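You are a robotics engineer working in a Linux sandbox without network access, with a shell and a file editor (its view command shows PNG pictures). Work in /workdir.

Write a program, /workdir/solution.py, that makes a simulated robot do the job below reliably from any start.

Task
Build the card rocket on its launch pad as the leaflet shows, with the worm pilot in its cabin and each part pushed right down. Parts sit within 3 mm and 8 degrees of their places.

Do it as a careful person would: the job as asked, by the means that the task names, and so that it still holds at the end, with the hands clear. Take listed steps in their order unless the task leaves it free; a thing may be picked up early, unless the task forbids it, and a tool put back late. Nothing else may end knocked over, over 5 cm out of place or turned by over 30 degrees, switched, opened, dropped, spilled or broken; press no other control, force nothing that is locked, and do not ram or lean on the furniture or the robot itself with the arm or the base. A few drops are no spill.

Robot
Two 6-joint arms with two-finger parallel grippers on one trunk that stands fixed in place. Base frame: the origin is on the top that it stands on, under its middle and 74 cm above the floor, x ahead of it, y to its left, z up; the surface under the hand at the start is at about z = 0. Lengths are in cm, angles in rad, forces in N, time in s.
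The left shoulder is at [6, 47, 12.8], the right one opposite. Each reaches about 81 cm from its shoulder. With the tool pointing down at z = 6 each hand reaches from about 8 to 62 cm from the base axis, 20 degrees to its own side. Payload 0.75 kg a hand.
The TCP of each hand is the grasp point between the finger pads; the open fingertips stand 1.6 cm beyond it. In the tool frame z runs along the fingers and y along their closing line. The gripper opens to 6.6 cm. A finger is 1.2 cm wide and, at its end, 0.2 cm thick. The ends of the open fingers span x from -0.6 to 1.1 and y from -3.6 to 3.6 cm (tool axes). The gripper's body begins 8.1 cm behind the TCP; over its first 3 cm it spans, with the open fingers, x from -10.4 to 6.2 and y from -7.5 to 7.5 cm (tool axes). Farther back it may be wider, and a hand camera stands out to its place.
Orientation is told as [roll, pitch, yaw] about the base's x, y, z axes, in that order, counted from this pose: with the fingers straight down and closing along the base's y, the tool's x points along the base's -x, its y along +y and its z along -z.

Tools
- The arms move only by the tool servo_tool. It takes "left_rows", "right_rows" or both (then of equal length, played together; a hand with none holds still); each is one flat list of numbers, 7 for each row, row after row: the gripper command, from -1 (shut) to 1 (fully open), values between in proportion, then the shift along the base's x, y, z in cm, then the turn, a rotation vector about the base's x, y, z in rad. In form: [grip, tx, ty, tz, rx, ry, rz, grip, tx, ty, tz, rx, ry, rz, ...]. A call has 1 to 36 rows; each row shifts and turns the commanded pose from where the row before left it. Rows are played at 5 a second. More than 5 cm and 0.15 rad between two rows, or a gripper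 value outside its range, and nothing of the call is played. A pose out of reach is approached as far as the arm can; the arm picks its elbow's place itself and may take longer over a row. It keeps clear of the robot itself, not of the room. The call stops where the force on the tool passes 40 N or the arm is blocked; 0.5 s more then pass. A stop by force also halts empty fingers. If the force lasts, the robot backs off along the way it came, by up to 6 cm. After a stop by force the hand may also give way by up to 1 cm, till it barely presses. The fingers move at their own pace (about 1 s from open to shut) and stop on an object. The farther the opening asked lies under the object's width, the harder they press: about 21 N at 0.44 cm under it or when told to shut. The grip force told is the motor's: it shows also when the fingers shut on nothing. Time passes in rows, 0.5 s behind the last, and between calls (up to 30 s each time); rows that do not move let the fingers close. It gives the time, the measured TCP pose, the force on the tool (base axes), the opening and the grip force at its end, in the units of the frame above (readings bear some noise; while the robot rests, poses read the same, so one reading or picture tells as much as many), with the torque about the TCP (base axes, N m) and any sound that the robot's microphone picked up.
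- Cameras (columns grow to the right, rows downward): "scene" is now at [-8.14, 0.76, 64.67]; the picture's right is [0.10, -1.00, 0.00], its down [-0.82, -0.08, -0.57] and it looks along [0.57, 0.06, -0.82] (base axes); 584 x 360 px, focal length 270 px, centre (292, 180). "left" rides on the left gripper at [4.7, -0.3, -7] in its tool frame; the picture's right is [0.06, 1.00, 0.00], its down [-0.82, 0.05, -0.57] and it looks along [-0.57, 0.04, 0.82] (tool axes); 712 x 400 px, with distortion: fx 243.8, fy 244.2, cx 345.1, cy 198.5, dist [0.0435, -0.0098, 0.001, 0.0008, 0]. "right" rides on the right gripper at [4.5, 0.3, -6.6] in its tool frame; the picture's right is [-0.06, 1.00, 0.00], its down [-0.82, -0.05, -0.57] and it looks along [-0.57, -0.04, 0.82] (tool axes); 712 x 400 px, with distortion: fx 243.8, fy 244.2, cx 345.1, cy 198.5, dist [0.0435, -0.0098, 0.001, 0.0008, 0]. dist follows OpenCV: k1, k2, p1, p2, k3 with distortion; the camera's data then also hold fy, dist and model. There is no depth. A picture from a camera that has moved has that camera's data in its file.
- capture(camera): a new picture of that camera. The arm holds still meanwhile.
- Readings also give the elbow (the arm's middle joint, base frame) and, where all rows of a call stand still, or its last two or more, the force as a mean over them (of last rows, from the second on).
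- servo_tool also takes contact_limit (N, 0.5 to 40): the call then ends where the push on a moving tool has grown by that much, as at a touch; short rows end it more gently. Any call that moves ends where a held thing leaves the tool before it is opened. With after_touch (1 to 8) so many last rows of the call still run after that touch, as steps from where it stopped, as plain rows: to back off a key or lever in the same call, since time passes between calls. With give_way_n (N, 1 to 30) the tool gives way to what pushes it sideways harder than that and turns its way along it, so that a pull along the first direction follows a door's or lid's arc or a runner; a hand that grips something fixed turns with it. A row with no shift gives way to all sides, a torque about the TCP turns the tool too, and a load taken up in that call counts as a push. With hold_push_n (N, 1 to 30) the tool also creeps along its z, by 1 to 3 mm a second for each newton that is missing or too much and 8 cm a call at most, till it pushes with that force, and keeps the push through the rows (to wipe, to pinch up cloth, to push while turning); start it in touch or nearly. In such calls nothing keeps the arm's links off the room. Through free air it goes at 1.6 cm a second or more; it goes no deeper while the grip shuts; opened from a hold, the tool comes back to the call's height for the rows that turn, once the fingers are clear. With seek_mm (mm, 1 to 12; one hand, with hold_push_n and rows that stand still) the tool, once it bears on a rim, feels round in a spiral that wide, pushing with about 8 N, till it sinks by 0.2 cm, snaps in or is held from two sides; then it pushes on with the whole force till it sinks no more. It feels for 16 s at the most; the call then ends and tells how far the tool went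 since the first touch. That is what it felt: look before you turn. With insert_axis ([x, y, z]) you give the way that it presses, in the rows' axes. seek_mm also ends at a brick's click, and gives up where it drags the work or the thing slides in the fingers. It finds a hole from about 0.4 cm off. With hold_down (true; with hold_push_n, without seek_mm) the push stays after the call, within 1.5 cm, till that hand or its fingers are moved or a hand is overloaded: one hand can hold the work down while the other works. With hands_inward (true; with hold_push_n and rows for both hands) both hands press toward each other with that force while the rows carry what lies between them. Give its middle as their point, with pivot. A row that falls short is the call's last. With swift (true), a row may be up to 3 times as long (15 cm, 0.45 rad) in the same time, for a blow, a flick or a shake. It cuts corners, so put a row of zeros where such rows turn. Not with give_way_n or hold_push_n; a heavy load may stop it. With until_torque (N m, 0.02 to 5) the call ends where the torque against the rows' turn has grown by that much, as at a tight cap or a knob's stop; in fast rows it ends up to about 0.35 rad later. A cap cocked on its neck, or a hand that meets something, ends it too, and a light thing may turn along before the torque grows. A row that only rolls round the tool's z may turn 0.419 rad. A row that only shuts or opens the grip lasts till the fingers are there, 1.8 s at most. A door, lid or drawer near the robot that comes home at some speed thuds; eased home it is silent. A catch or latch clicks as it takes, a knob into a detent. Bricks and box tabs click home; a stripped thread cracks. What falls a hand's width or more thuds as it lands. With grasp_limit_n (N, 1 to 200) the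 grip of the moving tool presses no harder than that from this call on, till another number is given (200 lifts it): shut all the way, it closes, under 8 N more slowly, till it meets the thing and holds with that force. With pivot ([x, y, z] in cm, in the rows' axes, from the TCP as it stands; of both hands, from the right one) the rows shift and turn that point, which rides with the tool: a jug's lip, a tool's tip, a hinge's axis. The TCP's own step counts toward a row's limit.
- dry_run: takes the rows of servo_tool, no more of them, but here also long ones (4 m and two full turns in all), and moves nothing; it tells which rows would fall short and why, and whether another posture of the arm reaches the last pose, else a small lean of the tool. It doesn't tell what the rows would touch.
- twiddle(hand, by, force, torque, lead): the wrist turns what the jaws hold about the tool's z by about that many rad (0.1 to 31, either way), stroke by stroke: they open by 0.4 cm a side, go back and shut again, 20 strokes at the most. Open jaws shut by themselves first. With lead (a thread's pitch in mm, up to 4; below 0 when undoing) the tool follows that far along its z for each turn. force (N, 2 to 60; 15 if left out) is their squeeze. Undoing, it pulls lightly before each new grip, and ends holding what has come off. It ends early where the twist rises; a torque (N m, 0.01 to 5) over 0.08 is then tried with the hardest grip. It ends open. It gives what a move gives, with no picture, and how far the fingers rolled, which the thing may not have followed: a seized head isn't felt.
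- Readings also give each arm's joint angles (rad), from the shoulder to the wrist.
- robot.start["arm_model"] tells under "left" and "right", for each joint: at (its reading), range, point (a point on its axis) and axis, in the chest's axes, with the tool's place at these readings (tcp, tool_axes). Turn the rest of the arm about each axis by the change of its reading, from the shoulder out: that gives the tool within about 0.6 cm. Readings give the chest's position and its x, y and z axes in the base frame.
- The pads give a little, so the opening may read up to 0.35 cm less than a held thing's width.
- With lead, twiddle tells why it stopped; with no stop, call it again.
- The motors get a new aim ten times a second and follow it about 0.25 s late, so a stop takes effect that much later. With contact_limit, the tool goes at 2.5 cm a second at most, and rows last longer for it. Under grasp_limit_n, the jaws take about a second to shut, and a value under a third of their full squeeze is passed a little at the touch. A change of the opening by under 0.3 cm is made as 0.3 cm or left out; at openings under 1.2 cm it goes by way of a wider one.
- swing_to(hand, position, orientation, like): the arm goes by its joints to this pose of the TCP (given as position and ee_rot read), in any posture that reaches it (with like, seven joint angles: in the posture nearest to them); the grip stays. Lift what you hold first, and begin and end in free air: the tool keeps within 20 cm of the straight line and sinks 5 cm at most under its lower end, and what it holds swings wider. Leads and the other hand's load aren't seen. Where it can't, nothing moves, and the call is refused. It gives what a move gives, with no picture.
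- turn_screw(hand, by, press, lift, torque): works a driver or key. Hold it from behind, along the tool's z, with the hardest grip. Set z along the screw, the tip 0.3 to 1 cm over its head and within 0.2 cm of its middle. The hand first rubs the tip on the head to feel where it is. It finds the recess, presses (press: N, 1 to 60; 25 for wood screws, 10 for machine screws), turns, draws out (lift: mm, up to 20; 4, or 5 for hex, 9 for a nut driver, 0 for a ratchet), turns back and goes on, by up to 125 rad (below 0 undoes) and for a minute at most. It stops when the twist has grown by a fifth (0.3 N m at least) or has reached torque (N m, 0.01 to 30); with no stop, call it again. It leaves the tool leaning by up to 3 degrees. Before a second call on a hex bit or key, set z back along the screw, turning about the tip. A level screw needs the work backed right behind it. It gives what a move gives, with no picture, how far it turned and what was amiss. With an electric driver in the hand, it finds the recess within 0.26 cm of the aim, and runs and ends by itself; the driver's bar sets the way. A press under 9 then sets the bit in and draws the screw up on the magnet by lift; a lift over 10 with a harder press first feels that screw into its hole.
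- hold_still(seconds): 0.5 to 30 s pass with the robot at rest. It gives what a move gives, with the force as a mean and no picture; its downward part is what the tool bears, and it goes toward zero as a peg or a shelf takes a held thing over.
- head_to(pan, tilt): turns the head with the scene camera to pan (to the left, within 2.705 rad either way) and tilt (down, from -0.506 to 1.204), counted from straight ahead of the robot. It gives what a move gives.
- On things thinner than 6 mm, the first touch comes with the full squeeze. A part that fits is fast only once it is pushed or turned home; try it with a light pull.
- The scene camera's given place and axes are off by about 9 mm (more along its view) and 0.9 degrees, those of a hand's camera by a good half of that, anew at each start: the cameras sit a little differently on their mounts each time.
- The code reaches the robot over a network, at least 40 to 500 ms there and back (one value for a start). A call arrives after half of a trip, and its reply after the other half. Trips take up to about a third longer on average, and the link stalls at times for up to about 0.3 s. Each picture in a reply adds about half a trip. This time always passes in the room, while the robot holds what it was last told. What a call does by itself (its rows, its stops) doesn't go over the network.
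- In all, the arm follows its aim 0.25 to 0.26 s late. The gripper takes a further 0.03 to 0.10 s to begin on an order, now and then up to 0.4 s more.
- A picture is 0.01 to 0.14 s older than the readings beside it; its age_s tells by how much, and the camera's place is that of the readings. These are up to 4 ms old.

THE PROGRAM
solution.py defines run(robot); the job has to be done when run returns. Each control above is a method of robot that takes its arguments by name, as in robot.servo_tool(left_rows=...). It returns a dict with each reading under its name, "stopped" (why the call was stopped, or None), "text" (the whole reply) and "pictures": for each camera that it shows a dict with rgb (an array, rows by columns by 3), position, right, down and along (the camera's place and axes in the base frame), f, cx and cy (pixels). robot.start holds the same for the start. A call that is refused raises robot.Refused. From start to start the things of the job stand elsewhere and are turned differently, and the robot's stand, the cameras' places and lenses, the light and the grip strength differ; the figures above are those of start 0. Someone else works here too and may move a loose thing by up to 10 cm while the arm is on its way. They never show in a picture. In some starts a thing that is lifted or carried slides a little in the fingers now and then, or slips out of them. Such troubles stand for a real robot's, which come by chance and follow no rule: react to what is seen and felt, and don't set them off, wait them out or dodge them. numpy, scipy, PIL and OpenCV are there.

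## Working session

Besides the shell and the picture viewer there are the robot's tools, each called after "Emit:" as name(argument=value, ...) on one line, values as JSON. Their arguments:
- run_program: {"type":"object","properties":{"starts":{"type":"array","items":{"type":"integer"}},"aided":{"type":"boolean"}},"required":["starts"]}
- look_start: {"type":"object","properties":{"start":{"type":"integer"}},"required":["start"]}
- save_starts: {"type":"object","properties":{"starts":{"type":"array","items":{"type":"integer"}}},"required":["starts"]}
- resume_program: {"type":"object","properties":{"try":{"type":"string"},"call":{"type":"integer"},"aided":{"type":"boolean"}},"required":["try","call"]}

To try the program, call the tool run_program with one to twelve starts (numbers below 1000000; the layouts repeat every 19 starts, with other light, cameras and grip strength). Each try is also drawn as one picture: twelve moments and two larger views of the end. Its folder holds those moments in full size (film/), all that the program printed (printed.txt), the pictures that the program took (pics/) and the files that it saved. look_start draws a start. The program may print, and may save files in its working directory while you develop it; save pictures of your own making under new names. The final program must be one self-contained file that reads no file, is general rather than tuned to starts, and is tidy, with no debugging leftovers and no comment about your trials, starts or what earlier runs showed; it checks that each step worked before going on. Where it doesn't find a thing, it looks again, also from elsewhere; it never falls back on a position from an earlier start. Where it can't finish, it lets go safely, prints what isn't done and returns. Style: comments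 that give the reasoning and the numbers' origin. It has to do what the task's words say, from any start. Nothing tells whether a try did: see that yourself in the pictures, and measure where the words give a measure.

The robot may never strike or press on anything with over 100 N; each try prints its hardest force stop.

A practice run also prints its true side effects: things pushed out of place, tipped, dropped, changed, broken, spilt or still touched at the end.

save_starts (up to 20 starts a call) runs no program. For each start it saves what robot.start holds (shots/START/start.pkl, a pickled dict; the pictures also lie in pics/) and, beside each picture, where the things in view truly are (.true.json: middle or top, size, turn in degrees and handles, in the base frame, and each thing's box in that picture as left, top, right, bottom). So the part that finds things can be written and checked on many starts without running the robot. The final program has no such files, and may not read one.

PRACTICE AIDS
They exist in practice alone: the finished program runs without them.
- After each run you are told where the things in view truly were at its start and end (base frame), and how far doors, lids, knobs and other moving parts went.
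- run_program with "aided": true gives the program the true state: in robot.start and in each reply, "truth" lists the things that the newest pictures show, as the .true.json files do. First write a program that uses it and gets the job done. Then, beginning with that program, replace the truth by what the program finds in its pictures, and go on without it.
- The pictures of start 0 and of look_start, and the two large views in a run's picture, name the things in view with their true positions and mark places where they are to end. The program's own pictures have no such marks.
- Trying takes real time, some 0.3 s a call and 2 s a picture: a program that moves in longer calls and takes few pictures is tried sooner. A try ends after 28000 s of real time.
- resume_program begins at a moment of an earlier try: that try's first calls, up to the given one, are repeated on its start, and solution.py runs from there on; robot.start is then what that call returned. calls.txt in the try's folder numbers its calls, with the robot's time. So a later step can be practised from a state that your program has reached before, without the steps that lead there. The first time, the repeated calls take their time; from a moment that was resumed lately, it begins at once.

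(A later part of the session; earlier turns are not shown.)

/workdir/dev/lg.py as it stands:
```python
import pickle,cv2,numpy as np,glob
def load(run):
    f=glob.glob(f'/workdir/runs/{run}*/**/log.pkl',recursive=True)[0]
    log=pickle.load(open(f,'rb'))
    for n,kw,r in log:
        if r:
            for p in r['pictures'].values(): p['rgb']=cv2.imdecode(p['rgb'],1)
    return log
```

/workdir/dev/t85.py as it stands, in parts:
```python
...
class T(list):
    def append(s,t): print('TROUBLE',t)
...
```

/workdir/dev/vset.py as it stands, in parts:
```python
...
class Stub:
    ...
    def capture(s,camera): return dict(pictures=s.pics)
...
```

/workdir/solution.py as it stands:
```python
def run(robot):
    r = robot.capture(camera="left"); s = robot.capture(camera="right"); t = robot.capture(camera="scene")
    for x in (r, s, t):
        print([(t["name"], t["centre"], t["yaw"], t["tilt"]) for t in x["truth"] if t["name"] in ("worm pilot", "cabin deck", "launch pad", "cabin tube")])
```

Emit:
resume_program(try="038_start19013", call=452, aided=true)

```text
start 19013: the program ran to its end; ended at 723 s after 3 calls; force stops 0; side effects: none; picture: runs/039_start19013/film.png
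truly, at the start (base frame, cm): launch pad middle [31.0, -7.3, 2.4], turned -93.0 degrees; fin card middle [17.9, 1.4, 3.6], turned -93.0 degrees; fin card middle [17.1, -14.6, 3.6], turned -93.0 degrees; slit tube middle [22.5, 12.2, 4.5], turned 99.0 degrees; cabin deck middle [39.6, -26.3, 2.7], turned -3.0 degrees; worm pilot middle [25.3, -32.6, 1.1], turned 164.0 degrees; cabin tube middle [39.3, 17.7, 3.6], turned -18.0 degrees; nose cone middle [29.6, -24.2, 4.2], turned -93.0 degrees; rocket project board middle [38.5, -7.7, 1.2], turned -93.0 degrees; rocket leaflet middle [54.3, -8.5, 14.2], turned -93.0 degrees
truly, at the end (base frame, cm): launch pad middle [31.0, -7.2, 2.4], turned -94.0 degrees; fin card middle [31.0, -7.2, 5.4], turned -94.0 degrees; fin card middle [31.0, -7.2, 5.4], turned 176.0 degrees; slit tube middle [31.0, -7.2, 8.4], turned 86.0 degrees; cabin deck middle [31.0, -7.2, 12.3], turned -1.0 degrees; worm pilot middle [31.1, -7.1, 15.5], turned -93.0 degrees; cabin tube middle [39.3, 17.7, 3.6], turned -18.0 degrees; nose cone middle [29.6, -24.2, 4.2], turned -93.0 degrees; rocket project board middle [38.5, -7.7, 1.2], turned -93.0 degrees; rocket leaflet middle [54.3, -8.5, 14.2], turned -93.0 degrees
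[('launch pad', [31.0, -7.2, 2.4], -94.0, 0), ('cabin deck', [31.0, -7.2, 12.3], -1.0, 0), ('worm pilot', [31.1, -7.1, 15.5], -93.0, 0), ('cabin tube', [39.3, 17.7, 3.6], -18.0, 13)]
[('launch pad', [31.0, -7.2, 2.4], -94.0, 0), ('cabin deck', [31.0, -7.2, 12.3], -1.0, 0), ('worm pilot', [31.1, -7.1, 15.5], -93.0, 0), ('cabin tube', [39.3, 17.7, 3.6], -18.0, 13)]
[('launch pad', [31.0, -7.2, 2.4], -94.0, 0), ('cabin deck', [31.0, -7.2, 12.3], -1.0, 0), ('worm pilot', [31.1, -7.1, 15.5], -93.0, 0), ('cabin tube', [39.3, 17.7, 3.6], -18.0, 13)]
```

Emit:
resume_program(try="038_start19013", call=496, aided=true)

```text
start 19013: the program ran to its end; ended at 800 s after 3 calls; force stops 0; side effects: rocket cabin is still touched; picture: runs/040_start19013/film.png
truly, at the start (base frame, cm): launch pad middle [31.0, -7.3, 2.4], turned -93.0 degrees; fin card middle [17.9, 1.4, 3.6], turned -93.0 degrees; fin card middle [17.1, -14.6, 3.6], turned -93.0 degrees; slit tube middle [22.5, 12.2, 4.5], turned 99.0 degrees; cabin deck middle [39.6, -26.3, 2.7], turned -3.0 degrees; worm pilot middle [25.3, -32.6, 1.1], turned 164.0 degrees; cabin tube middle [39.3, 17.7, 3.6], turned -18.0 degrees; nose cone middle [29.6, -24.2, 4.2], turned -93.0 degrees; rocket project board middle [38.5, -7.7, 1.2], turned -93.0 degrees; rocket leaflet middle [54.3, -8.5, 14.2], turned -93.0 degrees
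truly, at the end (base frame, cm): launch pad middle [31.0, -7.2, 2.4], turned -94.0 degrees; fin card middle [31.0, -7.2, 5.4], turned -94.0 degrees; fin card middle [31.0, -7.2, 5.4], turned 176.0 degrees; slit tube middle [31.0, -7.2, 8.4], turned 86.0 degrees; cabin deck middle [31.0, -7.2, 12.3], turned -1.0 degrees; worm pilot middle [31.1, -7.1, 15.5], turned -93.0 degrees; cabin tube middle [31.0, -7.0, 18.4], turned -94.0 degrees; nose cone middle [29.6, -24.2, 4.2], turned -93.0 degrees; rocket project board middle [38.5, -7.7, 1.2], turned -93.0 degrees; rocket leaflet middle [54.3, -8.5, 14.2], turned -93.0 degrees
[('launch pad', [31.0, -7.2, 2.4], -94.0, 0), ('cabin deck', [31.0, -7.2, 12.3], -1.0, 0), ('worm pilot', [31.1, -7.1, 15.5], -93.0, 0), ('cabin tube', [31.0, -7.0, 18.3], -94.0, 0)]
[('launch pad', [31.0, -7.2, 2.4], -94.0, 0), ('cabin deck', [31.0, -7.2, 12.3], -1.0, 0), ('worm pilot', [31.1, -7.1, 15.5], -93.0, 0), ('cabin tube', [31.0, -7.0, 18.3], -94.0, 0)]
[('launch pad', [31.0, -7.2, 2.4], -94.0, 0), ('cabin deck', [31.0, -7.2, 12.3], -1.0, 0), ('worm pilot', [31.1, -7.1, 15.5], -93.0, 0), ('cabin tube', [31.0, -7.0, 18.3], -94.0, 0)]
```

Emit:
resume_program(try="038_start19013", call=520, aided=true)

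```text
start 19013: the program ran to its end; ended at 839 s after 3 calls; force stops 0; side effects: none; picture: runs/041_start19013/film.png
truly, at the start (base frame, cm): launch pad middle [31.0, -7.3, 2.4], turned -93.0 degrees; fin card middle [17.9, 1.4, 3.6], turned -93.0 degrees; fin card middle [17.1, -14.6, 3.6], turned -93.0 degrees; slit tube middle [22.5, 12.2, 4.5], turned 99.0 degrees; cabin deck middle [39.6, -26.3, 2.7], turned -3.0 degrees; worm pilot middle [25.3, -32.6, 1.1], turned 164.0 degrees; cabin tube middle [39.3, 17.7, 3.6], turned -18.0 degrees; nose cone middle [29.6, -24.2, 4.2], turned -93.0 degrees; rocket project board middle [38.5, -7.7, 1.2], turned -93.0 degrees; rocket leaflet middle [54.3, -8.5, 14.2], turned -93.0 degrees
truly, at the end (base frame, cm): launch pad middle [31.0, -7.2, 2.4], turned -94.0 degrees; fin card middle [31.0, -7.3, 5.4], turned -94.0 degrees; fin card middle [31.0, -7.3, 5.4], turned 176.0 degrees; slit tube middle [30.9, -7.3, 8.4], turned 86.0 degrees; cabin deck middle [30.9, -7.4, 12.3], turned -2.0 degrees; worm pilot middle [30.9, -7.4, 15.5], turned -88.0 degrees; cabin tube middle [30.9, -7.4, 16.2], turned -95.0 degrees; nose cone middle [29.6, -24.2, 4.2], turned -93.0 degrees; rocket project board middle [38.5, -7.7, 1.2], turned -93.0 degrees; rocket leaflet middle [54.3, -8.5, 14.2], turned -93.0 degrees
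[('launch pad', [31.0, -7.2, 2.4], -94.0, 0), ('cabin deck', [30.9, -7.4, 12.3], -2.0, 0), ('worm pilot', [30.9, -7.4, 15.5], -88.0, 0), ('cabin tube', [30.9, -7.4, 16.2], -95.0, 0)]
[('launch pad', [31.0, -7.2, 2.4], -94.0, 0), ('cabin deck', [30.9, -7.4, 12.3], -2.0, 0), ('worm pilot', [30.9, -7.4, 15.5], -88.0, 0), ('cabin tube', [30.9, -7.4, 16.2], -95.0, 0)]
[('launch pad', [31.0, -7.2, 2.4], -94.0, 0), ('cabin deck', [30.9, -7.4, 12.3], -2.0, 0), ('worm pilot', [30.9, -7.4, 15.5], -88.0, 0), ('cabin tube', [30.9, -7.4, 16.2], -95.0, 0)]
```

```bash
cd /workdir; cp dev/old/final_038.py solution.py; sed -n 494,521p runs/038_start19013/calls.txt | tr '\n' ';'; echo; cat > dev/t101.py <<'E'
import glob,re,numpy as np,sys
for d in sorted(sum([glob.glob('/workdir/runs/%s*'%a) for a in sys.argv[1:]],[])):
    try: L=open(d+'/out.txt').read().split('\n')
    except: continue
    part=None;out={}
    for l in L:
        w=l.split()
        if len(w)<2: continue
        if w[1]=='plan': part=' '.join(w[2:4])
        if w[1]=='push' and part in('cabin tube','nose cone'):
            a=re.findall(r'\[(.*?)\]',l); h=-float(a[1].split()[2]); F=float(a[3].split()[2])
            o=out.setdefault(part,[0,0,[]]); o[0]+=1; o[1]=max(o[1],F)
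            if w[2]=='9': o[2].append(round(h,1))
    print(d[14:],out)
E
python3 dev/t101.py 033 034 035 037
```

```text
494 796.7 s servo_tool;495 797.2 s capture;496 797.9 s capture;497 802.8 s servo_tool;498 803.9 s servo_tool;499 805.0 s servo_tool;500 806.1 s servo_tool;501 807.3 s servo_tool;502 808.4 s servo_tool;503 809.5 s servo_tool;504 813.3 s servo_tool;505 814.5 s servo_tool;506 815.7 s servo_tool;507 816.8 s servo_tool;508 817.9 s servo_tool;509 819.1 s servo_tool;510 822.8 s servo_tool;511 824.0 s servo_tool;512 825.2 s servo_tool;513 826.4 s servo_tool;514 827.5 s servo_tool;515 827.8 s capture;516 828.4 s capture;517 833.8 s servo_tool;518 836.1 s servo_tool;519 836.5 s capture;520 837.2 s capture;521 841.1 s servo_tool;
033_start9501 {'cabin tube': [11, 11.0, []], 'nose cone': [12, 9.1, []]}
033_start9505 {'cabin tube': [13, 8.4, [0.9]], 'nose cone': [36, 9.9, []]}
033_start9516 {'cabin tube': [6, 10.0, []], 'nose cone': [26, 17.1, []]}
033_start9517 {'cabin tube': [10, 8.5, [1.1]], 'nose cone': [9, 6.8, []]}
033_start9520 {'cabin tube': [14, 7.0, [0.7]], 'nose cone': [8, 7.8, []]}
033_start9524 {'cabin tube': [9, 6.1, []], 'nose cone': [12, 10.7, [2.2]]}
033_start9535 {'cabin tube': [13, 12.4, [-0.1]], 'nose cone': [37, 33.3, []]}
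033_start9536 {'cabin tube': [9, 9.0, []], 'nose cone': [8, 6.7, []]}
033_start9543 {'cabin tube': [16, 9.1, [0.0]], 'nose cone': [9, 6.5, [2.4]]}
033_start9555 {'cabin tube': [16, 11.9, [0.8, -0.1]], 'nose cone': [13, 11.9, []]}
034_start11400 {'cabin tube': [13, 11.5, [-0.0]], 'nose cone': [9, 6.0, [1.6]]}
034_start11402 {'cabin tube': [11, 8.2, [0.3]], 'nose cone': [13, 11.1, []]}
034_start11404 {'cabin tube': [9, 12.2, []], 'nose cone': [9, 11.0, []]}
034_start11407 {'cabin tube': [8, 9.2, []], 'nose cone': [9, 10.5, []]}
034_start11408 {'cabin tube': [11, 7.5, []], 'nose cone': [10, 7.6, []]}
034_start11409 {'cabin tube': [15, 10.2, []], 'nose cone': [8, 5.2, []]}
034_start11411 {'cabin tube': [17, 13.5, [0.8]], 'nose cone': [6, 6.9, []]}
034_start11412 {'cabin tube': [12, 7.8, []], 'nose cone': [8, 5.1, []]}
034_start11414 {'cabin tube': [13, 11.2, [0.3]], 'nose cone': [9, 6.4, []]}
034_start11418 {'cabin tube': [14, 14.5, []], 'nose cone': [9, 5.6, []]}
035_start13301 {'cabin tube': [18, 11.0, [0.8, -0.0]], 'nose cone': [8, 7.2, []]}
035_start13303 {'cabin tube': [11, 14.9, []], 'nose cone': [8, 5.9, []]}
035_start13306 {'cabin tube': [15, 12.1, []], 'nose cone': [9, 5.8, []]}
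035_start13310 {'cabin tube': [13, 8.7, [0.5]], 'nose cone': [9, 5.7, []]}
035_start13313 {'cabin tube': [15, 11.8, [0.4, 0.0]], 'nose cone': [5, 8.7, []]}
035_start13315 {'cabin tube': [6, 9.1, []], 'nose cone': [10, 6.3, []]}
035_start13316 {'cabin tube': [11, 6.5, [0.0]], 'nose cone': [10, 9.4, [2.0]]}
035_start13317 {'cabin tube': [13, 11.5, [0.6]], 'nose cone': [2, 7.8, []]}
035_start9505 {'cabin tube': [16, 11.0, [0.8, -0.1]], 'nose cone': [10, 8.5, []]}
035_start9535 {'cabin tube': [14, 10.4, []], 'nose cone': [7, 7.7, []]}
037_start17100 {'cabin tube': [14, 12.3, [1.5]], 'nose cone': [6, 5.9, []]}
037_start17102 {'cabin tube': [16, 10.9, []], 'nose cone': [7, 6.7, []]}
037_start17107 {'cabin tube': [12, 9.0, []], 'nose cone': [5, 6.7, []]}
037_start17111 {'cabin tube': [18, 16.5, [0.5]], 'nose cone': [10, 7.9, [1.8]]}
037_start17112 {'cabin tube': [17, 13.5, [1.2]], 'nose cone': [13, 9.8, []]}
037_start17115 {'cabin tube': [13, 6.1, []], 'nose cone': [15, 9.1, []]}
```

```bash
cd /workdir; cmp solution.py runs/038_start19000/solution.py && echo same
```

```text
same
```

Emit:
run_program(starts=[19002,19004,19006,19007,19009,19011,19014,19015,19018,20913])

```text
start 19002: the program ran to its end; ended at 622 s after 504 calls; force stops 0; side effects: none; picture: runs/042_start19002/film.png
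truly, at the start (base frame, cm): launch pad middle [38.7, -2.5, 2.4], turned -90.0 degrees; fin card middle [25.2, 5.5, 3.6], turned -90.0 degrees; fin card middle [25.2, -10.5, 3.6], turned -90.0 degrees; slit tube middle [32.5, 25.0, 3.6], turned 55.0 degrees; cabin deck middle [25.6, -26.6, 2.3], turned -163.0 degrees; worm pilot middle [32.4, -21.0, 3.4], turned 100.0 degrees; cabin tube middle [41.9, 14.9, 4.1], turned -101.0 degrees; nose cone middle [38.6, -23.8, 4.2], turned 101.0 degrees; rocket project board middle [46.2, -2.5, 1.2], turned -90.0 degrees; rocket leaflet middle [62.1, -2.5, 14.2], turned -90.0 degrees
truly, at the end (base frame, cm): launch pad middle [38.7, -2.4, 2.4], turned -91.0 degrees; fin card middle [38.7, -2.4, 5.4], turned -91.0 degrees; fin card middle [38.7, -2.4, 5.4], turned 179.0 degrees; slit tube middle [38.7, -2.4, 8.4], turned -1.0 degrees; cabin deck middle [38.7, -2.5, 12.3], turned -42.0 degrees; worm pilot middle [38.6, -2.5, 15.5], turned -91.0 degrees; cabin tube middle [38.7, -2.5, 16.2], turned -91.0 degrees; nose cone middle [38.6, -2.6, 21.5], turned 135.0 degrees; blue tape gun middle [31.4, 67.7, 2.9], turned 5.0 degrees; rocket project board middle [46.2, -2.5, 1.2], turned -90.0 degrees
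The rocket is built.

start 19004: the program ran to its end; ended at 686 s after 491 calls; force stops 0; side effects: none; picture: runs/042_start19004/film.png
truly, at the start (base frame, cm): launch pad middle [34.1, -7.7, 2.4], turned -91.0 degrees; fin card middle [20.8, 0.6, 3.6], turned -91.0 degrees; fin card middle [20.5, -15.3, 3.6], turned -91.0 degrees; slit tube middle [9.5, 7.5, 2.4], turned -2.0 degrees; cabin deck middle [37.9, -26.0, 2.7], turned 176.0 degrees; worm pilot middle [22.9, -28.7, 3.4], turned 7.0 degrees; cabin tube middle [35.6, 10.1, 4.1], turned 126.0 degrees; nose cone middle [24.6, -23.1, 4.2], turned 5.0 degrees; rocket project board middle [41.6, -7.8, 1.2], turned -91.0 degrees; rocket leaflet middle [57.5, -8.2, 14.2], turned -91.0 degrees
truly, at the end (base frame, cm): launch pad middle [34.1, -7.4, 2.4], turned -94.0 degrees; fin card middle [34.1, -7.4, 5.4], turned -94.0 degrees; fin card middle [34.1, -7.4, 5.4], turned 176.0 degrees; slit tube middle [34.1, -7.4, 8.4], turned 86.0 degrees; cabin deck middle [34.0, -7.5, 12.3], turned 176.0 degrees; worm pilot middle [34.1, -7.5, 15.5], turned -94.0 degrees; cabin tube middle [34.0, -7.5, 16.2], turned 86.0 degrees; nose cone middle [34.0, -7.5, 21.5], turned -28.0 degrees; blue tape gun middle [26.4, 62.7, 2.9], turned 5.0 degrees; rocket project board middle [41.6, -7.8, 1.2], turned -91.0 degrees; rocket leaflet middle [57.5, -8.2, 14.2], turned -91.0 degrees
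Setback: the cabin deck is no longer where it was.
The rocket is built.

start 19006: the program ran to its end; ended at 667 s after 491 calls; force stops 0; side effects: none; picture: runs/042_start19006/film.png
truly, at the start (base frame, cm): launch pad middle [28.7, -2.5, 2.4], turned -90.0 degrees; fin card middle [15.2, 5.5, 3.6], turned -90.0 degrees; fin card middle [15.2, -10.5, 3.6], turned -90.0 degrees; slit tube middle [22.4, 23.1, 4.0], turned 140.0 degrees; cabin deck middle [36.5, -25.3, 2.7], turned 59.0 degrees; worm pilot middle [22.6, -21.3, 3.4], turned -95.0 degrees; cabin tube middle [37.3, 25.5, 3.2], turned 142.0 degrees; nose cone middle [29.0, -17.2, 4.2], turned -84.0 degrees; rocket leaflet middle [52.1, -2.5, 14.2], turned -90.0 degrees; rocket project board middle [36.2, -2.5, 1.2], turned -90.0 degrees
truly, at the end (base frame, cm): launch pad middle [28.8, -2.9, 2.4], turned -90.0 degrees; fin card middle [28.9, -2.9, 5.4], turned -90.0 degrees; fin card middle [28.9, -2.9, 5.4], turned 180.0 degrees; slit tube middle [28.8, -2.9, 8.4], turned 180.0 degrees; cabin deck middle [28.8, -3.0, 12.3], turned 87.0 degrees; worm pilot middle [28.9, -3.0, 15.5], turned -89.0 degrees; cabin tube middle [28.8, -3.0, 16.2], turned 90.0 degrees; nose cone middle [28.9, -3.0, 21.5], turned -86.0 degrees; rocket project board middle [36.2, -2.5, 1.2], turned -90.0 degrees; rocket leaflet middle [52.1, -2.5, 14.2], turned -90.0 degrees; blue tape gun middle [21.3, 67.7, 2.9], turned 5.0 degrees
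The rocket is built.

start 19007: the program ran to its end; ended at 731 s after 470 calls; force stops 0; side effects: none; picture: runs/042_start19007/film.png
truly, at the start (base frame, cm): launch pad middle [28.7, -7.5, 2.4], turned -90.0 degrees; fin card middle [15.2, 0.5, 3.6], turned -90.0 degrees; fin card middle [15.2, -15.5, 3.6], turned -90.0 degrees; slit tube middle [39.1, 18.7, 3.6], turned 3.0 degrees; cabin deck middle [30.3, -32.3, 2.2], turned 78.0 degrees; worm pilot middle [17.5, -25.9, 3.4], turned 116.0 degrees; cabin tube middle [15.9, 14.7, 4.1], turned -176.0 degrees; nose cone middle [28.2, -24.5, 4.2], turned -90.0 degrees; blue tape gun middle [21.4, 62.7, 2.9], turned 5.0 degrees; rocket leaflet middle [52.1, -7.5, 14.2], turned -90.0 degrees; rocket project board middle [36.2, -7.5, 1.2], turned -90.0 degrees
truly, at the end (base frame, cm): launch pad middle [28.8, -7.4, 2.4], turned -92.0 degrees; fin card middle [28.8, -7.4, 5.4], turned -92.0 degrees; fin card middle [28.8, -7.4, 5.4], turned 178.0 degrees; slit tube middle [28.8, -7.4, 8.4], turned -2.0 degrees; cabin deck middle [28.8, -7.4, 12.3], turned -163.0 degrees; worm pilot middle [28.8, -7.5, 15.5], turned -94.0 degrees; cabin tube middle [28.7, -7.4, 16.2], turned 178.0 degrees; nose cone middle [28.7, -7.5, 21.5], turned -61.0 degrees; rocket project board middle [36.2, -7.5, 1.2], turned -90.0 degrees; rocket leaflet middle [52.1, -7.5, 14.2], turned -90.0 degrees; blue tape gun middle [21.4, 62.7, 2.9], turned 5.0 degrees
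The rocket is built.

start 19009: the program ran to its end; ended at 668 s after 533 calls; force stops 0; side effects: none; picture: runs/042_start19009/film.png
truly, at the start (base frame, cm): launch pad middle [31.9, -7.8, 2.4], turned -95.0 degrees; fin card middle [19.1, 1.3, 3.6], turned -95.0 degrees; fin card middle [17.8, -14.7, 3.6], turned -95.0 degrees; slit tube middle [26.7, 12.8, 4.5], turned 53.0 degrees; cabin deck middle [16.6, -26.6, 2.7], turned -114.0 degrees; worm pilot middle [25.2, -32.9, 1.1], turned 175.0 degrees; cabin tube middle [37.5, 12.3, 4.1], turned 5.0 degrees; nose cone middle [34.7, -24.6, 4.2], turned 0.0 degrees; rocket project board middle [39.4, -8.4, 1.2], turned -95.0 degrees; rocket leaflet middle [55.2, -9.6, 14.2], turned -95.0 degrees
truly, at the end (base frame, cm): launch pad middle [32.0, -7.8, 2.4], turned -94.0 degrees; fin card middle [32.0, -7.8, 5.4], turned -94.0 degrees; fin card middle [32.0, -7.8, 5.4], turned 176.0 degrees; slit tube middle [32.0, -7.9, 8.4], turned 86.0 degrees; cabin deck middle [32.0, -7.9, 12.3], turned -173.0 degrees; worm pilot middle [32.0, -7.9, 15.5], turned -93.0 degrees; cabin tube middle [32.0, -7.9, 16.2], turned -4.0 degrees; nose cone middle [31.9, -7.9, 21.5], turned -61.0 degrees; rocket project board middle [39.4, -8.4, 1.2], turned -95.0 degrees; blue tape gun middle [26.4, 62.7, 2.9], turned 5.0 degrees; rocket leaflet middle [55.2, -9.6, 14.2], turned -95.0 degrees
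Setback: the left arm stopped (stopped in row 22 (left hand): the arm was blocked; the commanded pose is now the measured one).
The rocket is built.

start 19011: the program ran to its end; ended at 625 s after 472 calls; force stops 0; side effects: none; picture: runs/042_start19011/film.png
truly, at the start (base frame, cm): launch pad middle [35.3, -0.1, 2.4], turned -81.0 degrees; fin card middle [20.8, 5.8, 3.6], turned -81.0 degrees; fin card middle [23.2, -10.1, 3.6], turned -81.0 degrees; slit tube middle [32.4, 25.5, 4.0], turned -177.0 degrees; cabin deck middle [46.4, -21.4, 2.7], turned 20.0 degrees; worm pilot middle [30.4, -23.7, 3.4], turned 37.0 degrees; cabin tube middle [19.9, 20.7, 4.1], turned 63.0 degrees; nose cone middle [23.1, -22.6, 4.2], turned -18.0 degrees; rocket project board middle [42.7, 1.1, 1.2], turned -81.0 degrees; rocket leaflet middle [58.4, 3.5, 14.2], turned -81.0 degrees
truly, at the end (base frame, cm): launch pad middle [35.4, 0.0, 2.4], turned -81.0 degrees; fin card middle [35.3, 0.0, 5.4], turned -81.0 degrees; fin card middle [35.3, 0.0, 5.4], turned -171.0 degrees; slit tube middle [35.3, 0.0, 8.4], turned -171.0 degrees; cabin deck middle [35.3, 0.0, 12.3], turned 50.0 degrees; worm pilot middle [35.3, 0.0, 15.5], turned -82.0 degrees; cabin tube middle [35.3, 0.0, 16.2], turned 100.0 degrees; nose cone middle [35.3, 0.0, 21.5], turned -21.0 degrees; blue tape gun middle [31.3, 67.7, 2.9], turned 5.0 degrees; rocket project board middle [42.7, 1.1, 1.2], turned -81.0 degrees
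The rocket is built.

start 19014: the program ran to its end; ended at 662 s after 489 calls; force stops 0; side effects: none; picture: runs/042_start19014/film.png
truly, at the start (base frame, cm): launch pad middle [28.4, 0.0, 2.4], turned -87.0 degrees; fin card middle [14.5, 7.4, 3.6], turned -87.0 degrees; fin card middle [15.3, -8.6, 3.6], turned -87.0 degrees; slit tube middle [18.1, 18.7, 4.5], turned -171.0 degrees; cabin deck middle [36.7, -19.1, 2.7], turned 91.0 degrees; worm pilot middle [18.4, -21.0, 3.4], turned 41.0 degrees; cabin tube middle [31.2, 20.2, 4.1], turned -176.0 degrees; nose cone middle [3.7, -16.6, 2.0], turned 31.0 degrees; rocket leaflet middle [51.7, 1.1, 14.2], turned -87.0 degrees; rocket project board middle [35.9, 0.4, 1.2], turned -87.0 degrees
truly, at the end (base frame, cm): launch pad middle [28.4, 0.1, 2.4], turned -87.0 degrees; fin card middle [28.4, 0.1, 5.4], turned -87.0 degrees; fin card middle [28.4, 0.1, 5.4], turned -177.0 degrees; slit tube middle [28.4, 0.1, 8.4], turned -178.0 degrees; cabin deck middle [28.4, 0.1, 12.3], turned 121.0 degrees; worm pilot middle [28.4, 0.1, 15.5], turned -87.0 degrees; cabin tube middle [28.4, 0.1, 16.2], turned -178.0 degrees; nose cone middle [28.4, 0.2, 21.5], turned 79.0 degrees; rocket project board middle [35.9, 0.4, 1.2], turned -87.0 degrees; blue tape gun middle [21.4, 67.7, 2.9], turned 5.0 degrees; rocket leaflet middle [51.7, 1.1, 14.2], turned -87.0 degrees
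The rocket is built.

start 19015: the program ran to its end; ended at 649 s after 431 calls; force stops 0; side effects: none; picture: runs/042_start19015/film.png
truly, at the start (base frame, cm): launch pad middle [33.0, -8.6, 2.4], turned -93.0 degrees; fin card middle [19.9, 0.0, 3.6], turned -93.0 degrees; fin card middle [19.2, -16.0, 3.6], turned -93.0 degrees; slit tube middle [19.0, 18.5, 3.6], turned -49.0 degrees; cabin deck middle [13.8, -20.2, 2.7], turned -165.0 degrees; worm pilot middle [29.3, -29.1, 3.4], turned -116.0 degrees; cabin tube middle [40.8, 19.8, 3.2], turned 136.0 degrees; nose cone middle [21.3, -30.4, 4.2], turned 74.0 degrees; rocket project board middle [40.5, -9.0, 1.2], turned -93.0 degrees; rocket leaflet middle [56.3, -9.7, 14.2], turned -93.0 degrees
truly, at the end (base frame, cm): launch pad middle [33.0, -8.6, 2.4], turned -93.0 degrees; fin card middle [33.0, -8.5, 5.4], turned -93.0 degrees; fin card middle [33.0, -8.5, 5.4], turned 177.0 degrees; slit tube middle [33.0, -8.5, 8.4], turned -93.0 degrees; cabin deck middle [33.1, -8.5, 12.3], turned -163.0 degrees; worm pilot middle [33.1, -8.5, 15.5], turned -88.0 degrees; cabin tube middle [33.1, -8.5, 16.2], turned 86.0 degrees; nose cone middle [33.1, -8.5, 21.5], turned 75.0 degrees; rocket project board middle [40.5, -9.0, 1.2], turned -93.0 degrees; blue tape gun middle [26.3, 62.7, 2.9], turned 5.0 degrees; rocket leaflet middle [56.3, -9.7, 14.2], turned -93.0 degrees
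The rocket is built.

start 19018: the program ran to its end; ended at 608 s after 475 calls; force stops 0; side effects: none; picture: runs/042_start19018/film.png
truly, at the start (base frame, cm): launch pad middle [33.7, -2.5, 2.4], turned -90.0 degrees; fin card middle [20.2, 5.5, 3.6], turned -90.0 degrees; fin card middle [20.2, -10.5, 3.6], turned -90.0 degrees; slit tube middle [33.0, 25.1, 3.6], turned 13.0 degrees; cabin deck middle [30.6, -26.7, 2.3], turned 173.0 degrees; worm pilot middle [25.7, -19.5, 3.4], turned -90.0 degrees; cabin tube middle [27.5, 13.5, 4.1], turned 54.0 degrees; nose cone middle [21.5, -32.4, 2.0], turned -119.0 degrees; rocket project board middle [41.2, -2.5, 1.2], turned -90.0 degrees; rocket leaflet middle [57.1, -2.5, 14.2], turned -90.0 degrees
truly, at the end (base frame, cm): launch pad middle [33.7, -2.5, 2.4], turned -90.0 degrees; fin card middle [33.7, -2.5, 5.4], turned -90.0 degrees; fin card middle [33.8, -2.5, 5.4], turned -180.0 degrees; slit tube middle [33.7, -2.5, 8.4], turned 0.0 degrees; cabin deck middle [33.7, -2.5, 12.3], turned -68.0 degrees; worm pilot middle [33.7, -2.5, 15.5], turned -88.0 degrees; cabin tube middle [33.7, -2.5, 16.2], turned 90.0 degrees; nose cone middle [33.8, -2.5, 21.5], turned -104.0 degrees; rocket project board middle [41.2, -2.5, 1.2], turned -90.0 degrees; blue tape gun middle [26.3, 67.7, 2.9], turned 5.0 degrees; rocket leaflet middle [57.1, -2.5, 14.2], turned -90.0 degrees
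The rocket is built.

start 20913: the program ran to its end; ended at 658 s after 471 calls; force stops 0; side effects: none; picture: runs/042_start20913/film.png
truly, at the start (base frame, cm): launch pad middle [31.0, -7.3, 2.4], turned -93.0 degrees; fin card middle [17.9, 1.4, 3.6], turned -93.0 degrees; fin card middle [17.1, -14.6, 3.6], turned -93.0 degrees; slit tube middle [22.5, 12.2, 4.5], turned 99.0 degrees; cabin deck middle [39.6, -26.3, 2.7], turned -3.0 degrees; worm pilot middle [25.3, -32.6, 1.1], turned 164.0 degrees; cabin tube middle [39.3, 17.7, 3.6], turned -18.0 degrees; nose cone middle [29.6, -24.2, 4.2], turned -93.0 degrees; rocket project board middle [38.5, -7.7, 1.2], turned -93.0 degrees; rocket leaflet middle [54.3, -8.5, 14.2], turned -93.0 degrees
truly, at the end (base frame, cm): launch pad middle [30.9, -7.3, 2.4], turned -93.0 degrees; fin card middle [30.9, -7.3, 5.4], turned -93.0 degrees; fin card middle [30.9, -7.3, 5.4], turned 177.0 degrees; slit tube middle [30.9, -7.3, 8.4], turned 87.0 degrees; cabin deck middle [30.9, -7.3, 12.3], turned 27.0 degrees; worm pilot middle [30.9, -7.3, 15.5], turned -93.0 degrees; cabin tube middle [30.9, -7.3, 16.2], turned -94.0 degrees; nose cone middle [30.8, -7.3, 21.5], turned -94.0 degrees; rocket project board middle [38.5, -7.7, 1.2], turned -93.0 degrees; blue tape gun middle [26.3, 62.7, 2.9], turned 5.0 degrees; rocket leaflet middle [54.3, -8.5, 14.2], turned -93.0 degrees
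The rocket is built.
```

```bash
cd /workdir; ls runs/042_start19009/pics | grep png | sed 's/.png//;s/_scene/S/;s/_left/l/;s/_right/r/' | tr '\n' ' '; echo; head -75 runs/042_start19009/calls.txt | tr '\n' ';'; ls runs/042_start19009/film; cat dev/p6_room.py
```

```text
000l 000r 000S 009S 012l 014l 017l 019l 022l 024l 027l 031r 033r 036r 038r 041r 043r 046r 048S 049S 053l 055l 061r 089r 090l 103r 104l 111r 112l 115r 116l 120S 123r 126r 129r 148r 149l 157r 158l 186r 187l 190r 191l 195S 198l 200l 204l 224l 226l 230l 231r 244l 245r 270l 271r 274l 275r 279S 282r 284r 288r 301r 304r 307r 308l 315r 316l 331r 332l 335r 336l 339S 342r 344r 348r 364r 366r 380S 383r 385r 387r 390r 406r 408r 411r 412l 425r 426l 440r 441l 444r 445l 449S 452l 454l 457l 476l 478l 481l 482r 494l 495r 515l 516r 519l 520r 523S 526r 528r 531r 547r 550r 553r 554l 560r 561l 571r 572l 575r 576l 
1 6.2 s servo_tool;2 7.3 s servo_tool;3 8.5 s servo_tool;4 10.0 s head_to;5 15.7 s servo_tool;6 17.3 s servo_tool;7 17.4 s capture;8 23.2 s servo_tool;9 23.2 s capture;10 25.3 s servo_tool;11 25.4 s capture;12 29.5 s servo_tool;13 29.6 s capture;14 32.0 s servo_tool;15 32.1 s capture;16 35.4 s servo_tool;17 35.7 s capture;18 38.0 s servo_tool;19 38.0 s capture;20 41.4 s servo_tool;21 41.5 s capture;22 44.0 s servo_tool;23 46.6 s servo_tool;24 46.7 s capture;25 50.0 s servo_tool;26 50.1 s capture;27 54.7 s servo_tool;28 54.8 s capture;29 58.0 s servo_tool;30 58.1 s capture;31 62.1 s servo_tool;32 62.2 s capture;33 65.1 s servo_tool;34 65.1 s capture;35 68.6 s servo_tool;36 68.7 s capture;37 73.6 s servo_tool;38 73.9 s capture;39 74.0 s capture;40 75.6 s servo_tool;41 79.3 s servo_tool;42 79.4 s capture;43 81.9 s servo_tool;44 82.0 s capture;45 85.4 s servo_tool;46 87.2 s servo_tool;47 90.5 s servo_tool;48 90.6 s capture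;49 91.6 s servo_tool;50 92.4 s servo_tool;51 93.2 s servo_tool;52 94.0 s servo_tool;53 94.8 s servo_tool;54 95.6 s servo_tool;55 96.4 s servo_tool;56 97.3 s servo_tool;57 98.1 s servo_tool;58 98.9 s servo_tool;59 99.7 s servo_tool;60 100.5 s servo_tool;61 101.3 s servo_tool;62 102.1 s servo_tool;63 102.8 s servo_tool;64 103.6 s servo_tool;65 104.4 s servo_tool;66 105.3 s servo_tool;67 106.9 s servo_tool;68 108.5 s servo_tool;69 111.2 s servo_tool;70 112.4 s servo_tool;71 116.0 s servo_tool;72 116.0 s capture;73 116.2 s capture;74 117.3 s servo_tool;75 118.1 s servo_tool;00_0s.png
01_35s.png
02_74s.png
03_101s.png
04_141s.png
05_201s.png
06_238s.png
07_317s.png
08_442s.png
09_517s.png
10_574s.png
11_668s.png
# ---------------------------------------------------------------- the room

LIMB = 4.0      # half the forearm's thickness, with its motors
WALL = -58.0    # the wall on the right stands at y = -60 or beyond; the elbow is 2 cm thicker


def box(T, low, high):
    """A solid: the pose of its middle, its half sizes, and whether it is round about its z."""
    low, high = np.array(low, float), np.array(high, float)
    return T @ pose(at=(low + high) / 2), (high - low) / 2, False


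def hand_solids(tool):
    open_fingers = [([-2.5, -6.5, -8], [2.5, 6.5, -2]), ([-1.5, -5, -2], [1.5, 5, 1.6])]
    return [box(tool, *corners) for corners in HAND_BOXES + open_fingers]


def clearance(points, solids):
    """The least distance from points to solids (below zero inside them)."""
    least = np.inf
    for T, half, is_round in solids:
        p = np.abs((points - T[:3, 3]) @ T[:3, :3])
        beyond = (np.column_stack([np.hypot(p[:, 0], p[:, 1]), p[:, 2]]) - half[1:] if is_round
                  else p - half)
        outside = np.sqrt((np.maximum(beyond, 0) ** 2).sum(1))
        least = min(least, (outside + np.minimum(beyond.max(1), 0)).min())
    return least


class Room:
    """What is known of the table, and moving the arms without touching any of it."""

    def __init__(self, robot):
        self.robot = robot
        self.arms = [Arm(robot, side) for side in ("left", "right")]
        self.board = None               # the pose of the board: its mat, racks and leaflet
        self.pad, self.parts = make_pad(), make_parts()
        self.built = []                 # the parts that sit on the pad

    def other(self, arm):
        return self.arms[arm is self.arms[0]]

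    def holder(self, thing):
        return next((arm for arm in self.arms if arm.load and arm.load[0] is thing), None)

    def things(self, without=()):
        """The pad and the parts, as far as they are known and not in a hand."""
        return [thing for thing in [self.pad] + self.parts
                if thing.pose is not None and not self.holder(thing) and thing not in without]

    def on_rocket(self, place):
        return length((place - self.pad.pose)[:2, 3]) < 3

    def ground(self):
        solids = [box(pose(), [-200, -200, -10], [200, 200, 0])]
        if self.board is not None:
            solids.append(box(self.board, np.r_[-MAT_HALF, 0], np.r_[MAT_HALF, MAT_TOP]))
        return solids

    def fixtures(self):
        """The wall, the leaflet, the racks, and the robot's pole and bases with its own margin."""
        solids = [box(pose(), [-200, -200, 0], [200, WALL, 200]),
                  (pose(at=[-2, 0, 30]), np.array([6.0, 6.0, 30.0]), True)]
        solids += [(pose(at=arm.shoulder * [1, 1, 0]), np.array([9.5, 9.5, 19.0]), True)
                   for arm in self.arms]
        if self.board is not None:
            solids += [box(self.board @ LEAFLET, [0, -21, 0], [8, 21, 29.7])]
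            solids += [box(self.board @ T, [-0.85, -5.5, 0], [0.85, 5.5, 2.3]) for T in RACKS]
        return solids

    def obstacles(self, without=()):
        return self.fixtures() + [thing.solid() for thing in self.things(without)]

    def floor(self, points, under=None):
        """The height of what a thing at these places stands on."""
        height = MAT_TOP * (np.abs(apply(inverse(self.board), points)[..., :2]) < MAT_HALF).all(-1)
        if under is not self.pad and self.pad.pose is not None:
            on_pad = np.abs(apply(inverse(self.pad.pose), points)[..., :2]) < self.pad.half[:2]
            height = np.where(on_pad.all(-1), MAT_TOP + PAD_HEIGHT, height)
        return height

    def room_for(self, arm, more=()):
        """A function that tells how much room the arm and its load have in a posture."""
        points = hand_points(arm.opening)
        if arm.load:
            part, held = arm.load
            points = np.concatenate([points, apply(held, part.plain.points[::3])])
        solids = self.ground() + self.obstacles() + self.other(arm).solids() + list(more)
        return lambda joints: arm.room(joints, points, solids)

    def route(self, arm, goal):
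        """Joint positions on a free way to a posture, or None."""
        room, start = self.room_for(arm), arm.joints
        ends = [(arm.chain(q)[0][:3, 3], room(q)) for q in (start, goal)]

        def free(joints):
            # Two centimetres cover the sag and the corners cut; near tight ends less must do.
            at = arm.chain(joints)[0][:3, 3]
            needed = min([2.0] + [had - 0.2 + 0.2 * length(at - end) for end, had in ends])
            return arm.leeway(joints) > min(arm.leeway(start), 0) and room(joints) > needed
        # The straight way first, then ever wider detours. Most lead upward: by the shoulder, or,
        # as that may bring the elbow to the wall, by the elbow.
        chance = np.random.default_rng(0)
        lifts = [0, -0.3, -0.25, 0, 0, 0], [0, 0.1, -0.5, 0, 0, 0]
        for lift, size in itertools.product(lifts, np.linspace(0, 1, 300)):
            detours = size * chance.normal(lift, [0.3, 0.3, 0.4, 0, 0.2, 0], (2, 6))
            stops = [start + detours[0], goal + detours[1]] if size else []
            if all(map(free, stops)):
                path = arm.sweep([start] + stops + [goal])
                if all(map(free, path[:-1])):
                    return path
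        return None

    def go(self, arm, joints):
        path = None if joints is None else self.route(arm, joints)
        if path is None:
            raise Trouble(f"no free way for the {arm.side} arm")
        arm.follow(path)

    def park(self, arm):
        if np.abs(arm.parked - arm.joints).max() > 0.1:
            self.go(arm, arm.parked)

    def aim(self, arm, target, distance, yaw, lean, roll=0.0, margin=2.0, more=(), facing=None):
        """Point the arm's camera at a target, from as near the wished side as is free.

        With `facing`, it should look along that line, one way or the other. False if it cannot.
        """
        room = self.room_for(arm, more)
        in_the_way = self.obstacles() + self.other(arm).solids() + list(more)
        # The fingers leave the picture free up to 0.45 rad from the tool's z; aim at the middle.
        sight, options = np.array([-math.sin(0.25), 0, math.cos(0.25)]), []
        for farther, aside, tilt in itertools.product(
                (0, 3, 7, 11), np.arange(-10, 11) * 0.2, np.arange(-5, 3) * 0.15):
            T = tool_pose([0, 0, 0], yaw + aside, min(lean + tilt, 1.0), roll)
            T = shifted(T, target - apply(T, arm.mount[:3, 3] + (distance + farther) * sight))
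            cost = length([farther / 12, aside, tilt / 0.6])
            if facing is not None:
                cost += 5 * max(0.65 - abs(facing @ T[:3, :3] @ sight), 0)
            options.append((cost, T))
        for _, T in sorted(options, key=first):
            joints = arm.posture(T)
            line = target - np.arange(6, distance, 1.5)[:, None] * (T[:3, :3] @ sight)
            if joints is not None and clearance(line, in_the_way) > 1 and room(joints) > margin:
                path = self.route(arm, joints)
                if path:
                    arm.follow(path)
                    return True
        return False
```

View /workdir/runs/042_start19009/film.png

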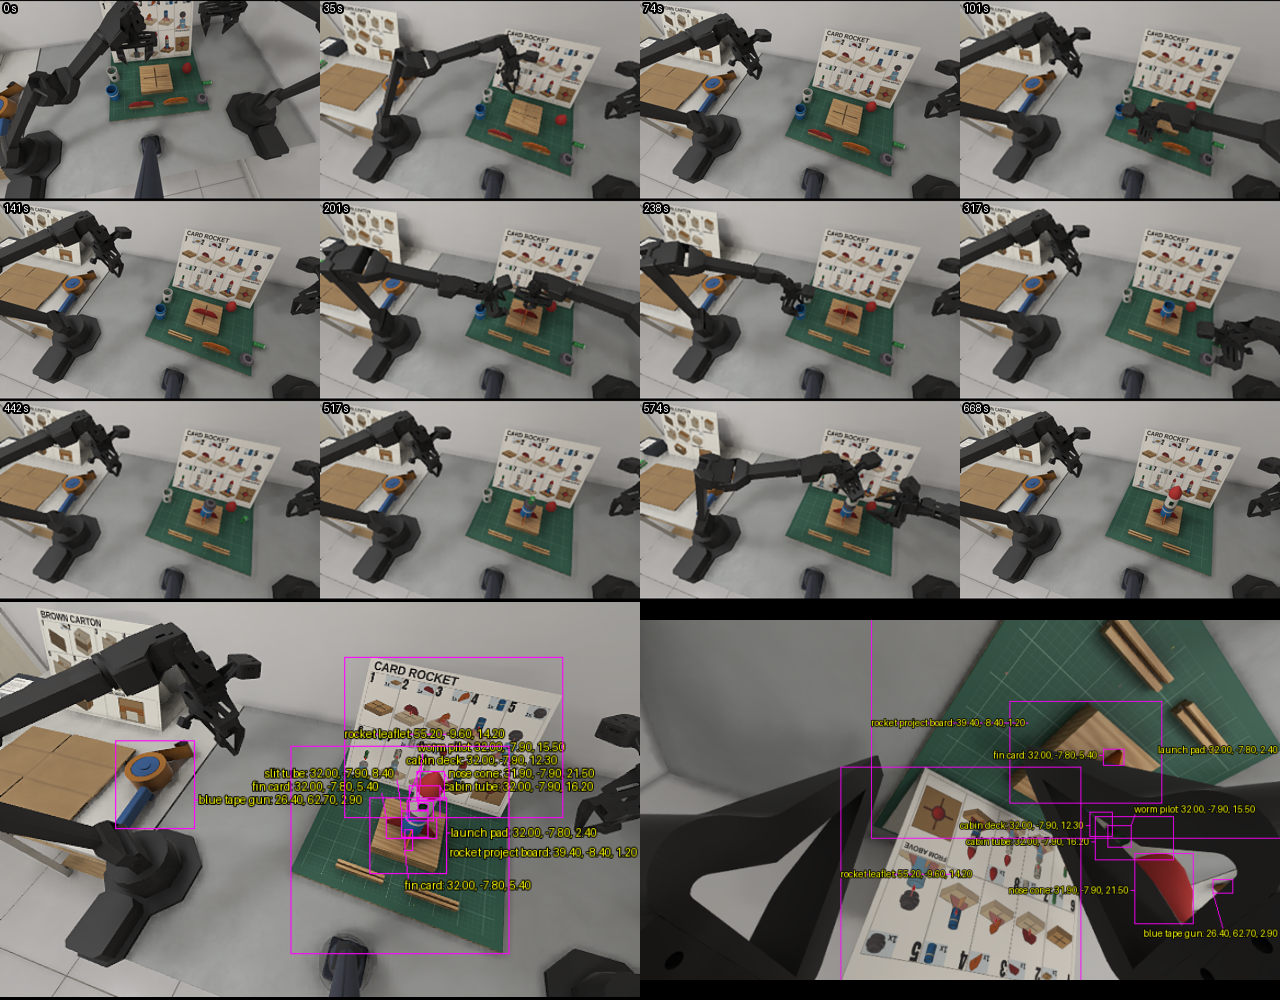

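```bash
cd /workdir; cat > solution.py <<'E'
def run(robot):
    print(robot.start["text"])
    robot.head_to(pan=0.3, tilt=0.7)
    robot.capture(camera="scene"); robot.capture(camera="left")
E
cat dev/kit.py; ls shots | tr '\n' ' '
```

```text
import sys,glob,json,pickle,time; sys.path.insert(0,'/workdir/dev')
from lg import load
for f in sorted(glob.glob('/workdir/dev/p[0-9]_*.py'))+['/workdir/dev/rec.py']: exec(compile(open(f).read(),f,'exec'))
TRUE=lambda *a:None
np.set_printoptions(precision=3,suppress=True,linewidth=200)
def draw(view,outlines,k=3,box=None,pad=25,gamma=0.8,text=None):
    pts=np.concatenate([o.at for o in outlines]+[np.zeros((0,2))])
    if box is None and len(pts):
        lo=np.maximum(pts.min(0)-pad,0).astype(int); hi=np.minimum(pts.max(0)+pad,view.size).astype(int)
    elif box is None: lo,hi=np.zeros(2,int),view.size; k=0.5
    else: lo,hi=np.array(box[:2]),np.array(box[2:])
    im=(255*(view.rgb[lo[1]:hi[1],lo[0]:hi[0],::-1]/255)**gamma).astype(np.uint8)
    im=cv2.resize(im,None,fx=k,fy=k,interpolation=cv2.INTER_CUBIC)
    for o in outlines:
        w=getattr(o,'weight',np.ones(len(o.at))); off=getattr(o,'offset',np.zeros(len(o.at)))
        for p,ww,oo,c in zip(o.at,w,off,o.crease):
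            q=((p-lo+0.5)*k-0.5)
            col=((255,255,0) if c else (0,255,0)) if ww>0.2*(0.5 if c else 1) and abs(oo)<1 else (255,0,255)
            cv2.circle(im,tuple(np.rint(q*16).astype(int)),14,col,-1,cv2.LINE_AA,4)
    im=(im[::-1,::-1] if view.size[0]>600 else im).copy()
    if text: cv2.putText(im,text,(2,11),0,.4,(0,0,0),3); cv2.putText(im,text,(2,11),0,.4,(0,255,255),1)
    return im
def sheet(ims,name='/workdir/v/a.png',W=1500):
    rows=[];cur=[];w=0
    for im in ims:
        if cur and w+im.shape[1]>W: rows.append(cur);cur=[];w=0
        cur.append(im);w+=im.shape[1]
    rows.append(cur)
    W=max(sum(i.shape[1] for i in r) for r in rows)
    out=[]
    for r in rows:
        h=max(i.shape[0] for i in r); a=np.zeros((h,W,3),np.uint8); x=0
        for i in r: a[:i.shape[0],x:x+i.shape[1]]=i; x+=i.shape[1]
        out.append(a)
    cv2.imwrite(name,np.vstack(out))
def truth_of(r):
    T={}
    for t in r['truth']: T.setdefault(t['name'],[]).append(t)
    return T
class Replay:
    "plays a log back to the program: same calls in the same order"
    class Refused(Exception): pass
    def __init__(s,log): s.log=[e for e in log if e[0]!='note']; s.start=log[0][2]; s.i=0
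    def __getattr__(s,n):
        def g(**kw):
            s.i+=1
            if s.i>=len(s.log) or s.log[s.i][0]!=n: raise EOFError('log ends or differs at %d'%s.i)
            return s.log[s.i][2]
        return g
0 1 10 11 12 13 14 15 16 17 18 2 3 4 5 6 7 8 9 
```

Emit:
resume_program(try="042_start19009", call=1, aided=true)

```text
start 19009: the program ran to its end; ended at 8 s after 3 calls; force stops 0; side effects: none; picture: runs/043_start19009/film.png
truly, at the start (base frame, cm): launch pad middle [31.9, -7.8, 2.4], turned -95.0 degrees; fin card middle [19.1, 1.3, 3.6], turned -95.0 degrees; fin card middle [17.8, -14.7, 3.6], turned -95.0 degrees; slit tube middle [26.7, 12.8, 4.5], turned 53.0 degrees; cabin deck middle [16.6, -26.6, 2.7], turned -114.0 degrees; worm pilot middle [25.2, -32.9, 1.1], turned 175.0 degrees; cabin tube middle [37.5, 12.3, 4.1], turned 5.0 degrees; nose cone middle [34.7, -24.6, 4.2], turned 0.0 degrees; rocket project board middle [39.4, -8.4, 1.2], turned -95.0 degrees; rocket leaflet middle [55.2, -9.6, 14.2], turned -95.0 degrees
truly, at the end (base frame, cm): launch pad middle [31.9, -7.8, 2.4], turned -95.0 degrees; fin card middle [19.1, 1.3, 3.6], turned -95.0 degrees; fin card middle [17.8, -14.7, 3.6], turned -95.0 degrees; slit tube middle [26.7, 12.8, 4.5], turned 53.0 degrees; worm pilot middle [25.2, -32.9, 1.1], turned 175.0 degrees; cabin tube middle [37.5, 12.3, 4.1], turned 5.0 degrees; nose cone middle [34.7, -24.6, 4.2], turned 0.0 degrees; rocket leaflet middle [55.2, -9.6, 14.2], turned -95.0 degrees; rocket project board middle [39.4, -8.4, 1.2], turned -95.0 degrees
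time: 6.2
left_position: [45.95, 18.95, 32.57]
left_ee_rot: [-0.044, -0.157, -0.531]
left_wrist_force: [0.8, -0.5, -0.1]
left_torque: [-0.11, -0.11, -0.03]
left_opening: 6.6
left_gripper_force: 0.1
left_joint angles: [0.599, 0.747, 0.0, 0.024, 0.04, 2.211, 0.093]
left_elbow: [26.4, 33.01, 30.78]
right_position: [33.4, -31.47, 25.36]
right_ee_rot: [-0.005, 0.011, 0.002]
right_wrist_force: [-0.4, -0.1, -1.7]
right_torque: [0.07, -0.16, -0.02]
right_opening: 6.6
right_gripper_force: 0.0
right_joint angles: [0.515, -0.138, 0.0, 1.642, 0.0, 1.649, 0.513]
right_elbow: [7.52, -46.11, 43.31]
left joints allow a turn about the tool's z of: [0.0, 0.0]
chest position: [0.0, -0.01, 12.8]
chest axes: [[1.0, 0.0, 0.0], [0.0, 1.0, 0.0], [0.0, 0.0, 1.0]]
head pan, tilt: [-0.197, 1.121]
stops so far: 1
stopped in row 22 (left hand): the arm was blocked; the commanded pose is now the measured one
```

Emit:
save_starts(starts=[19009])

```text
shots/19009: start.pkl, pics/000_scene.true.json, pics/000_right.true.json, pics/000_left.true.json
```

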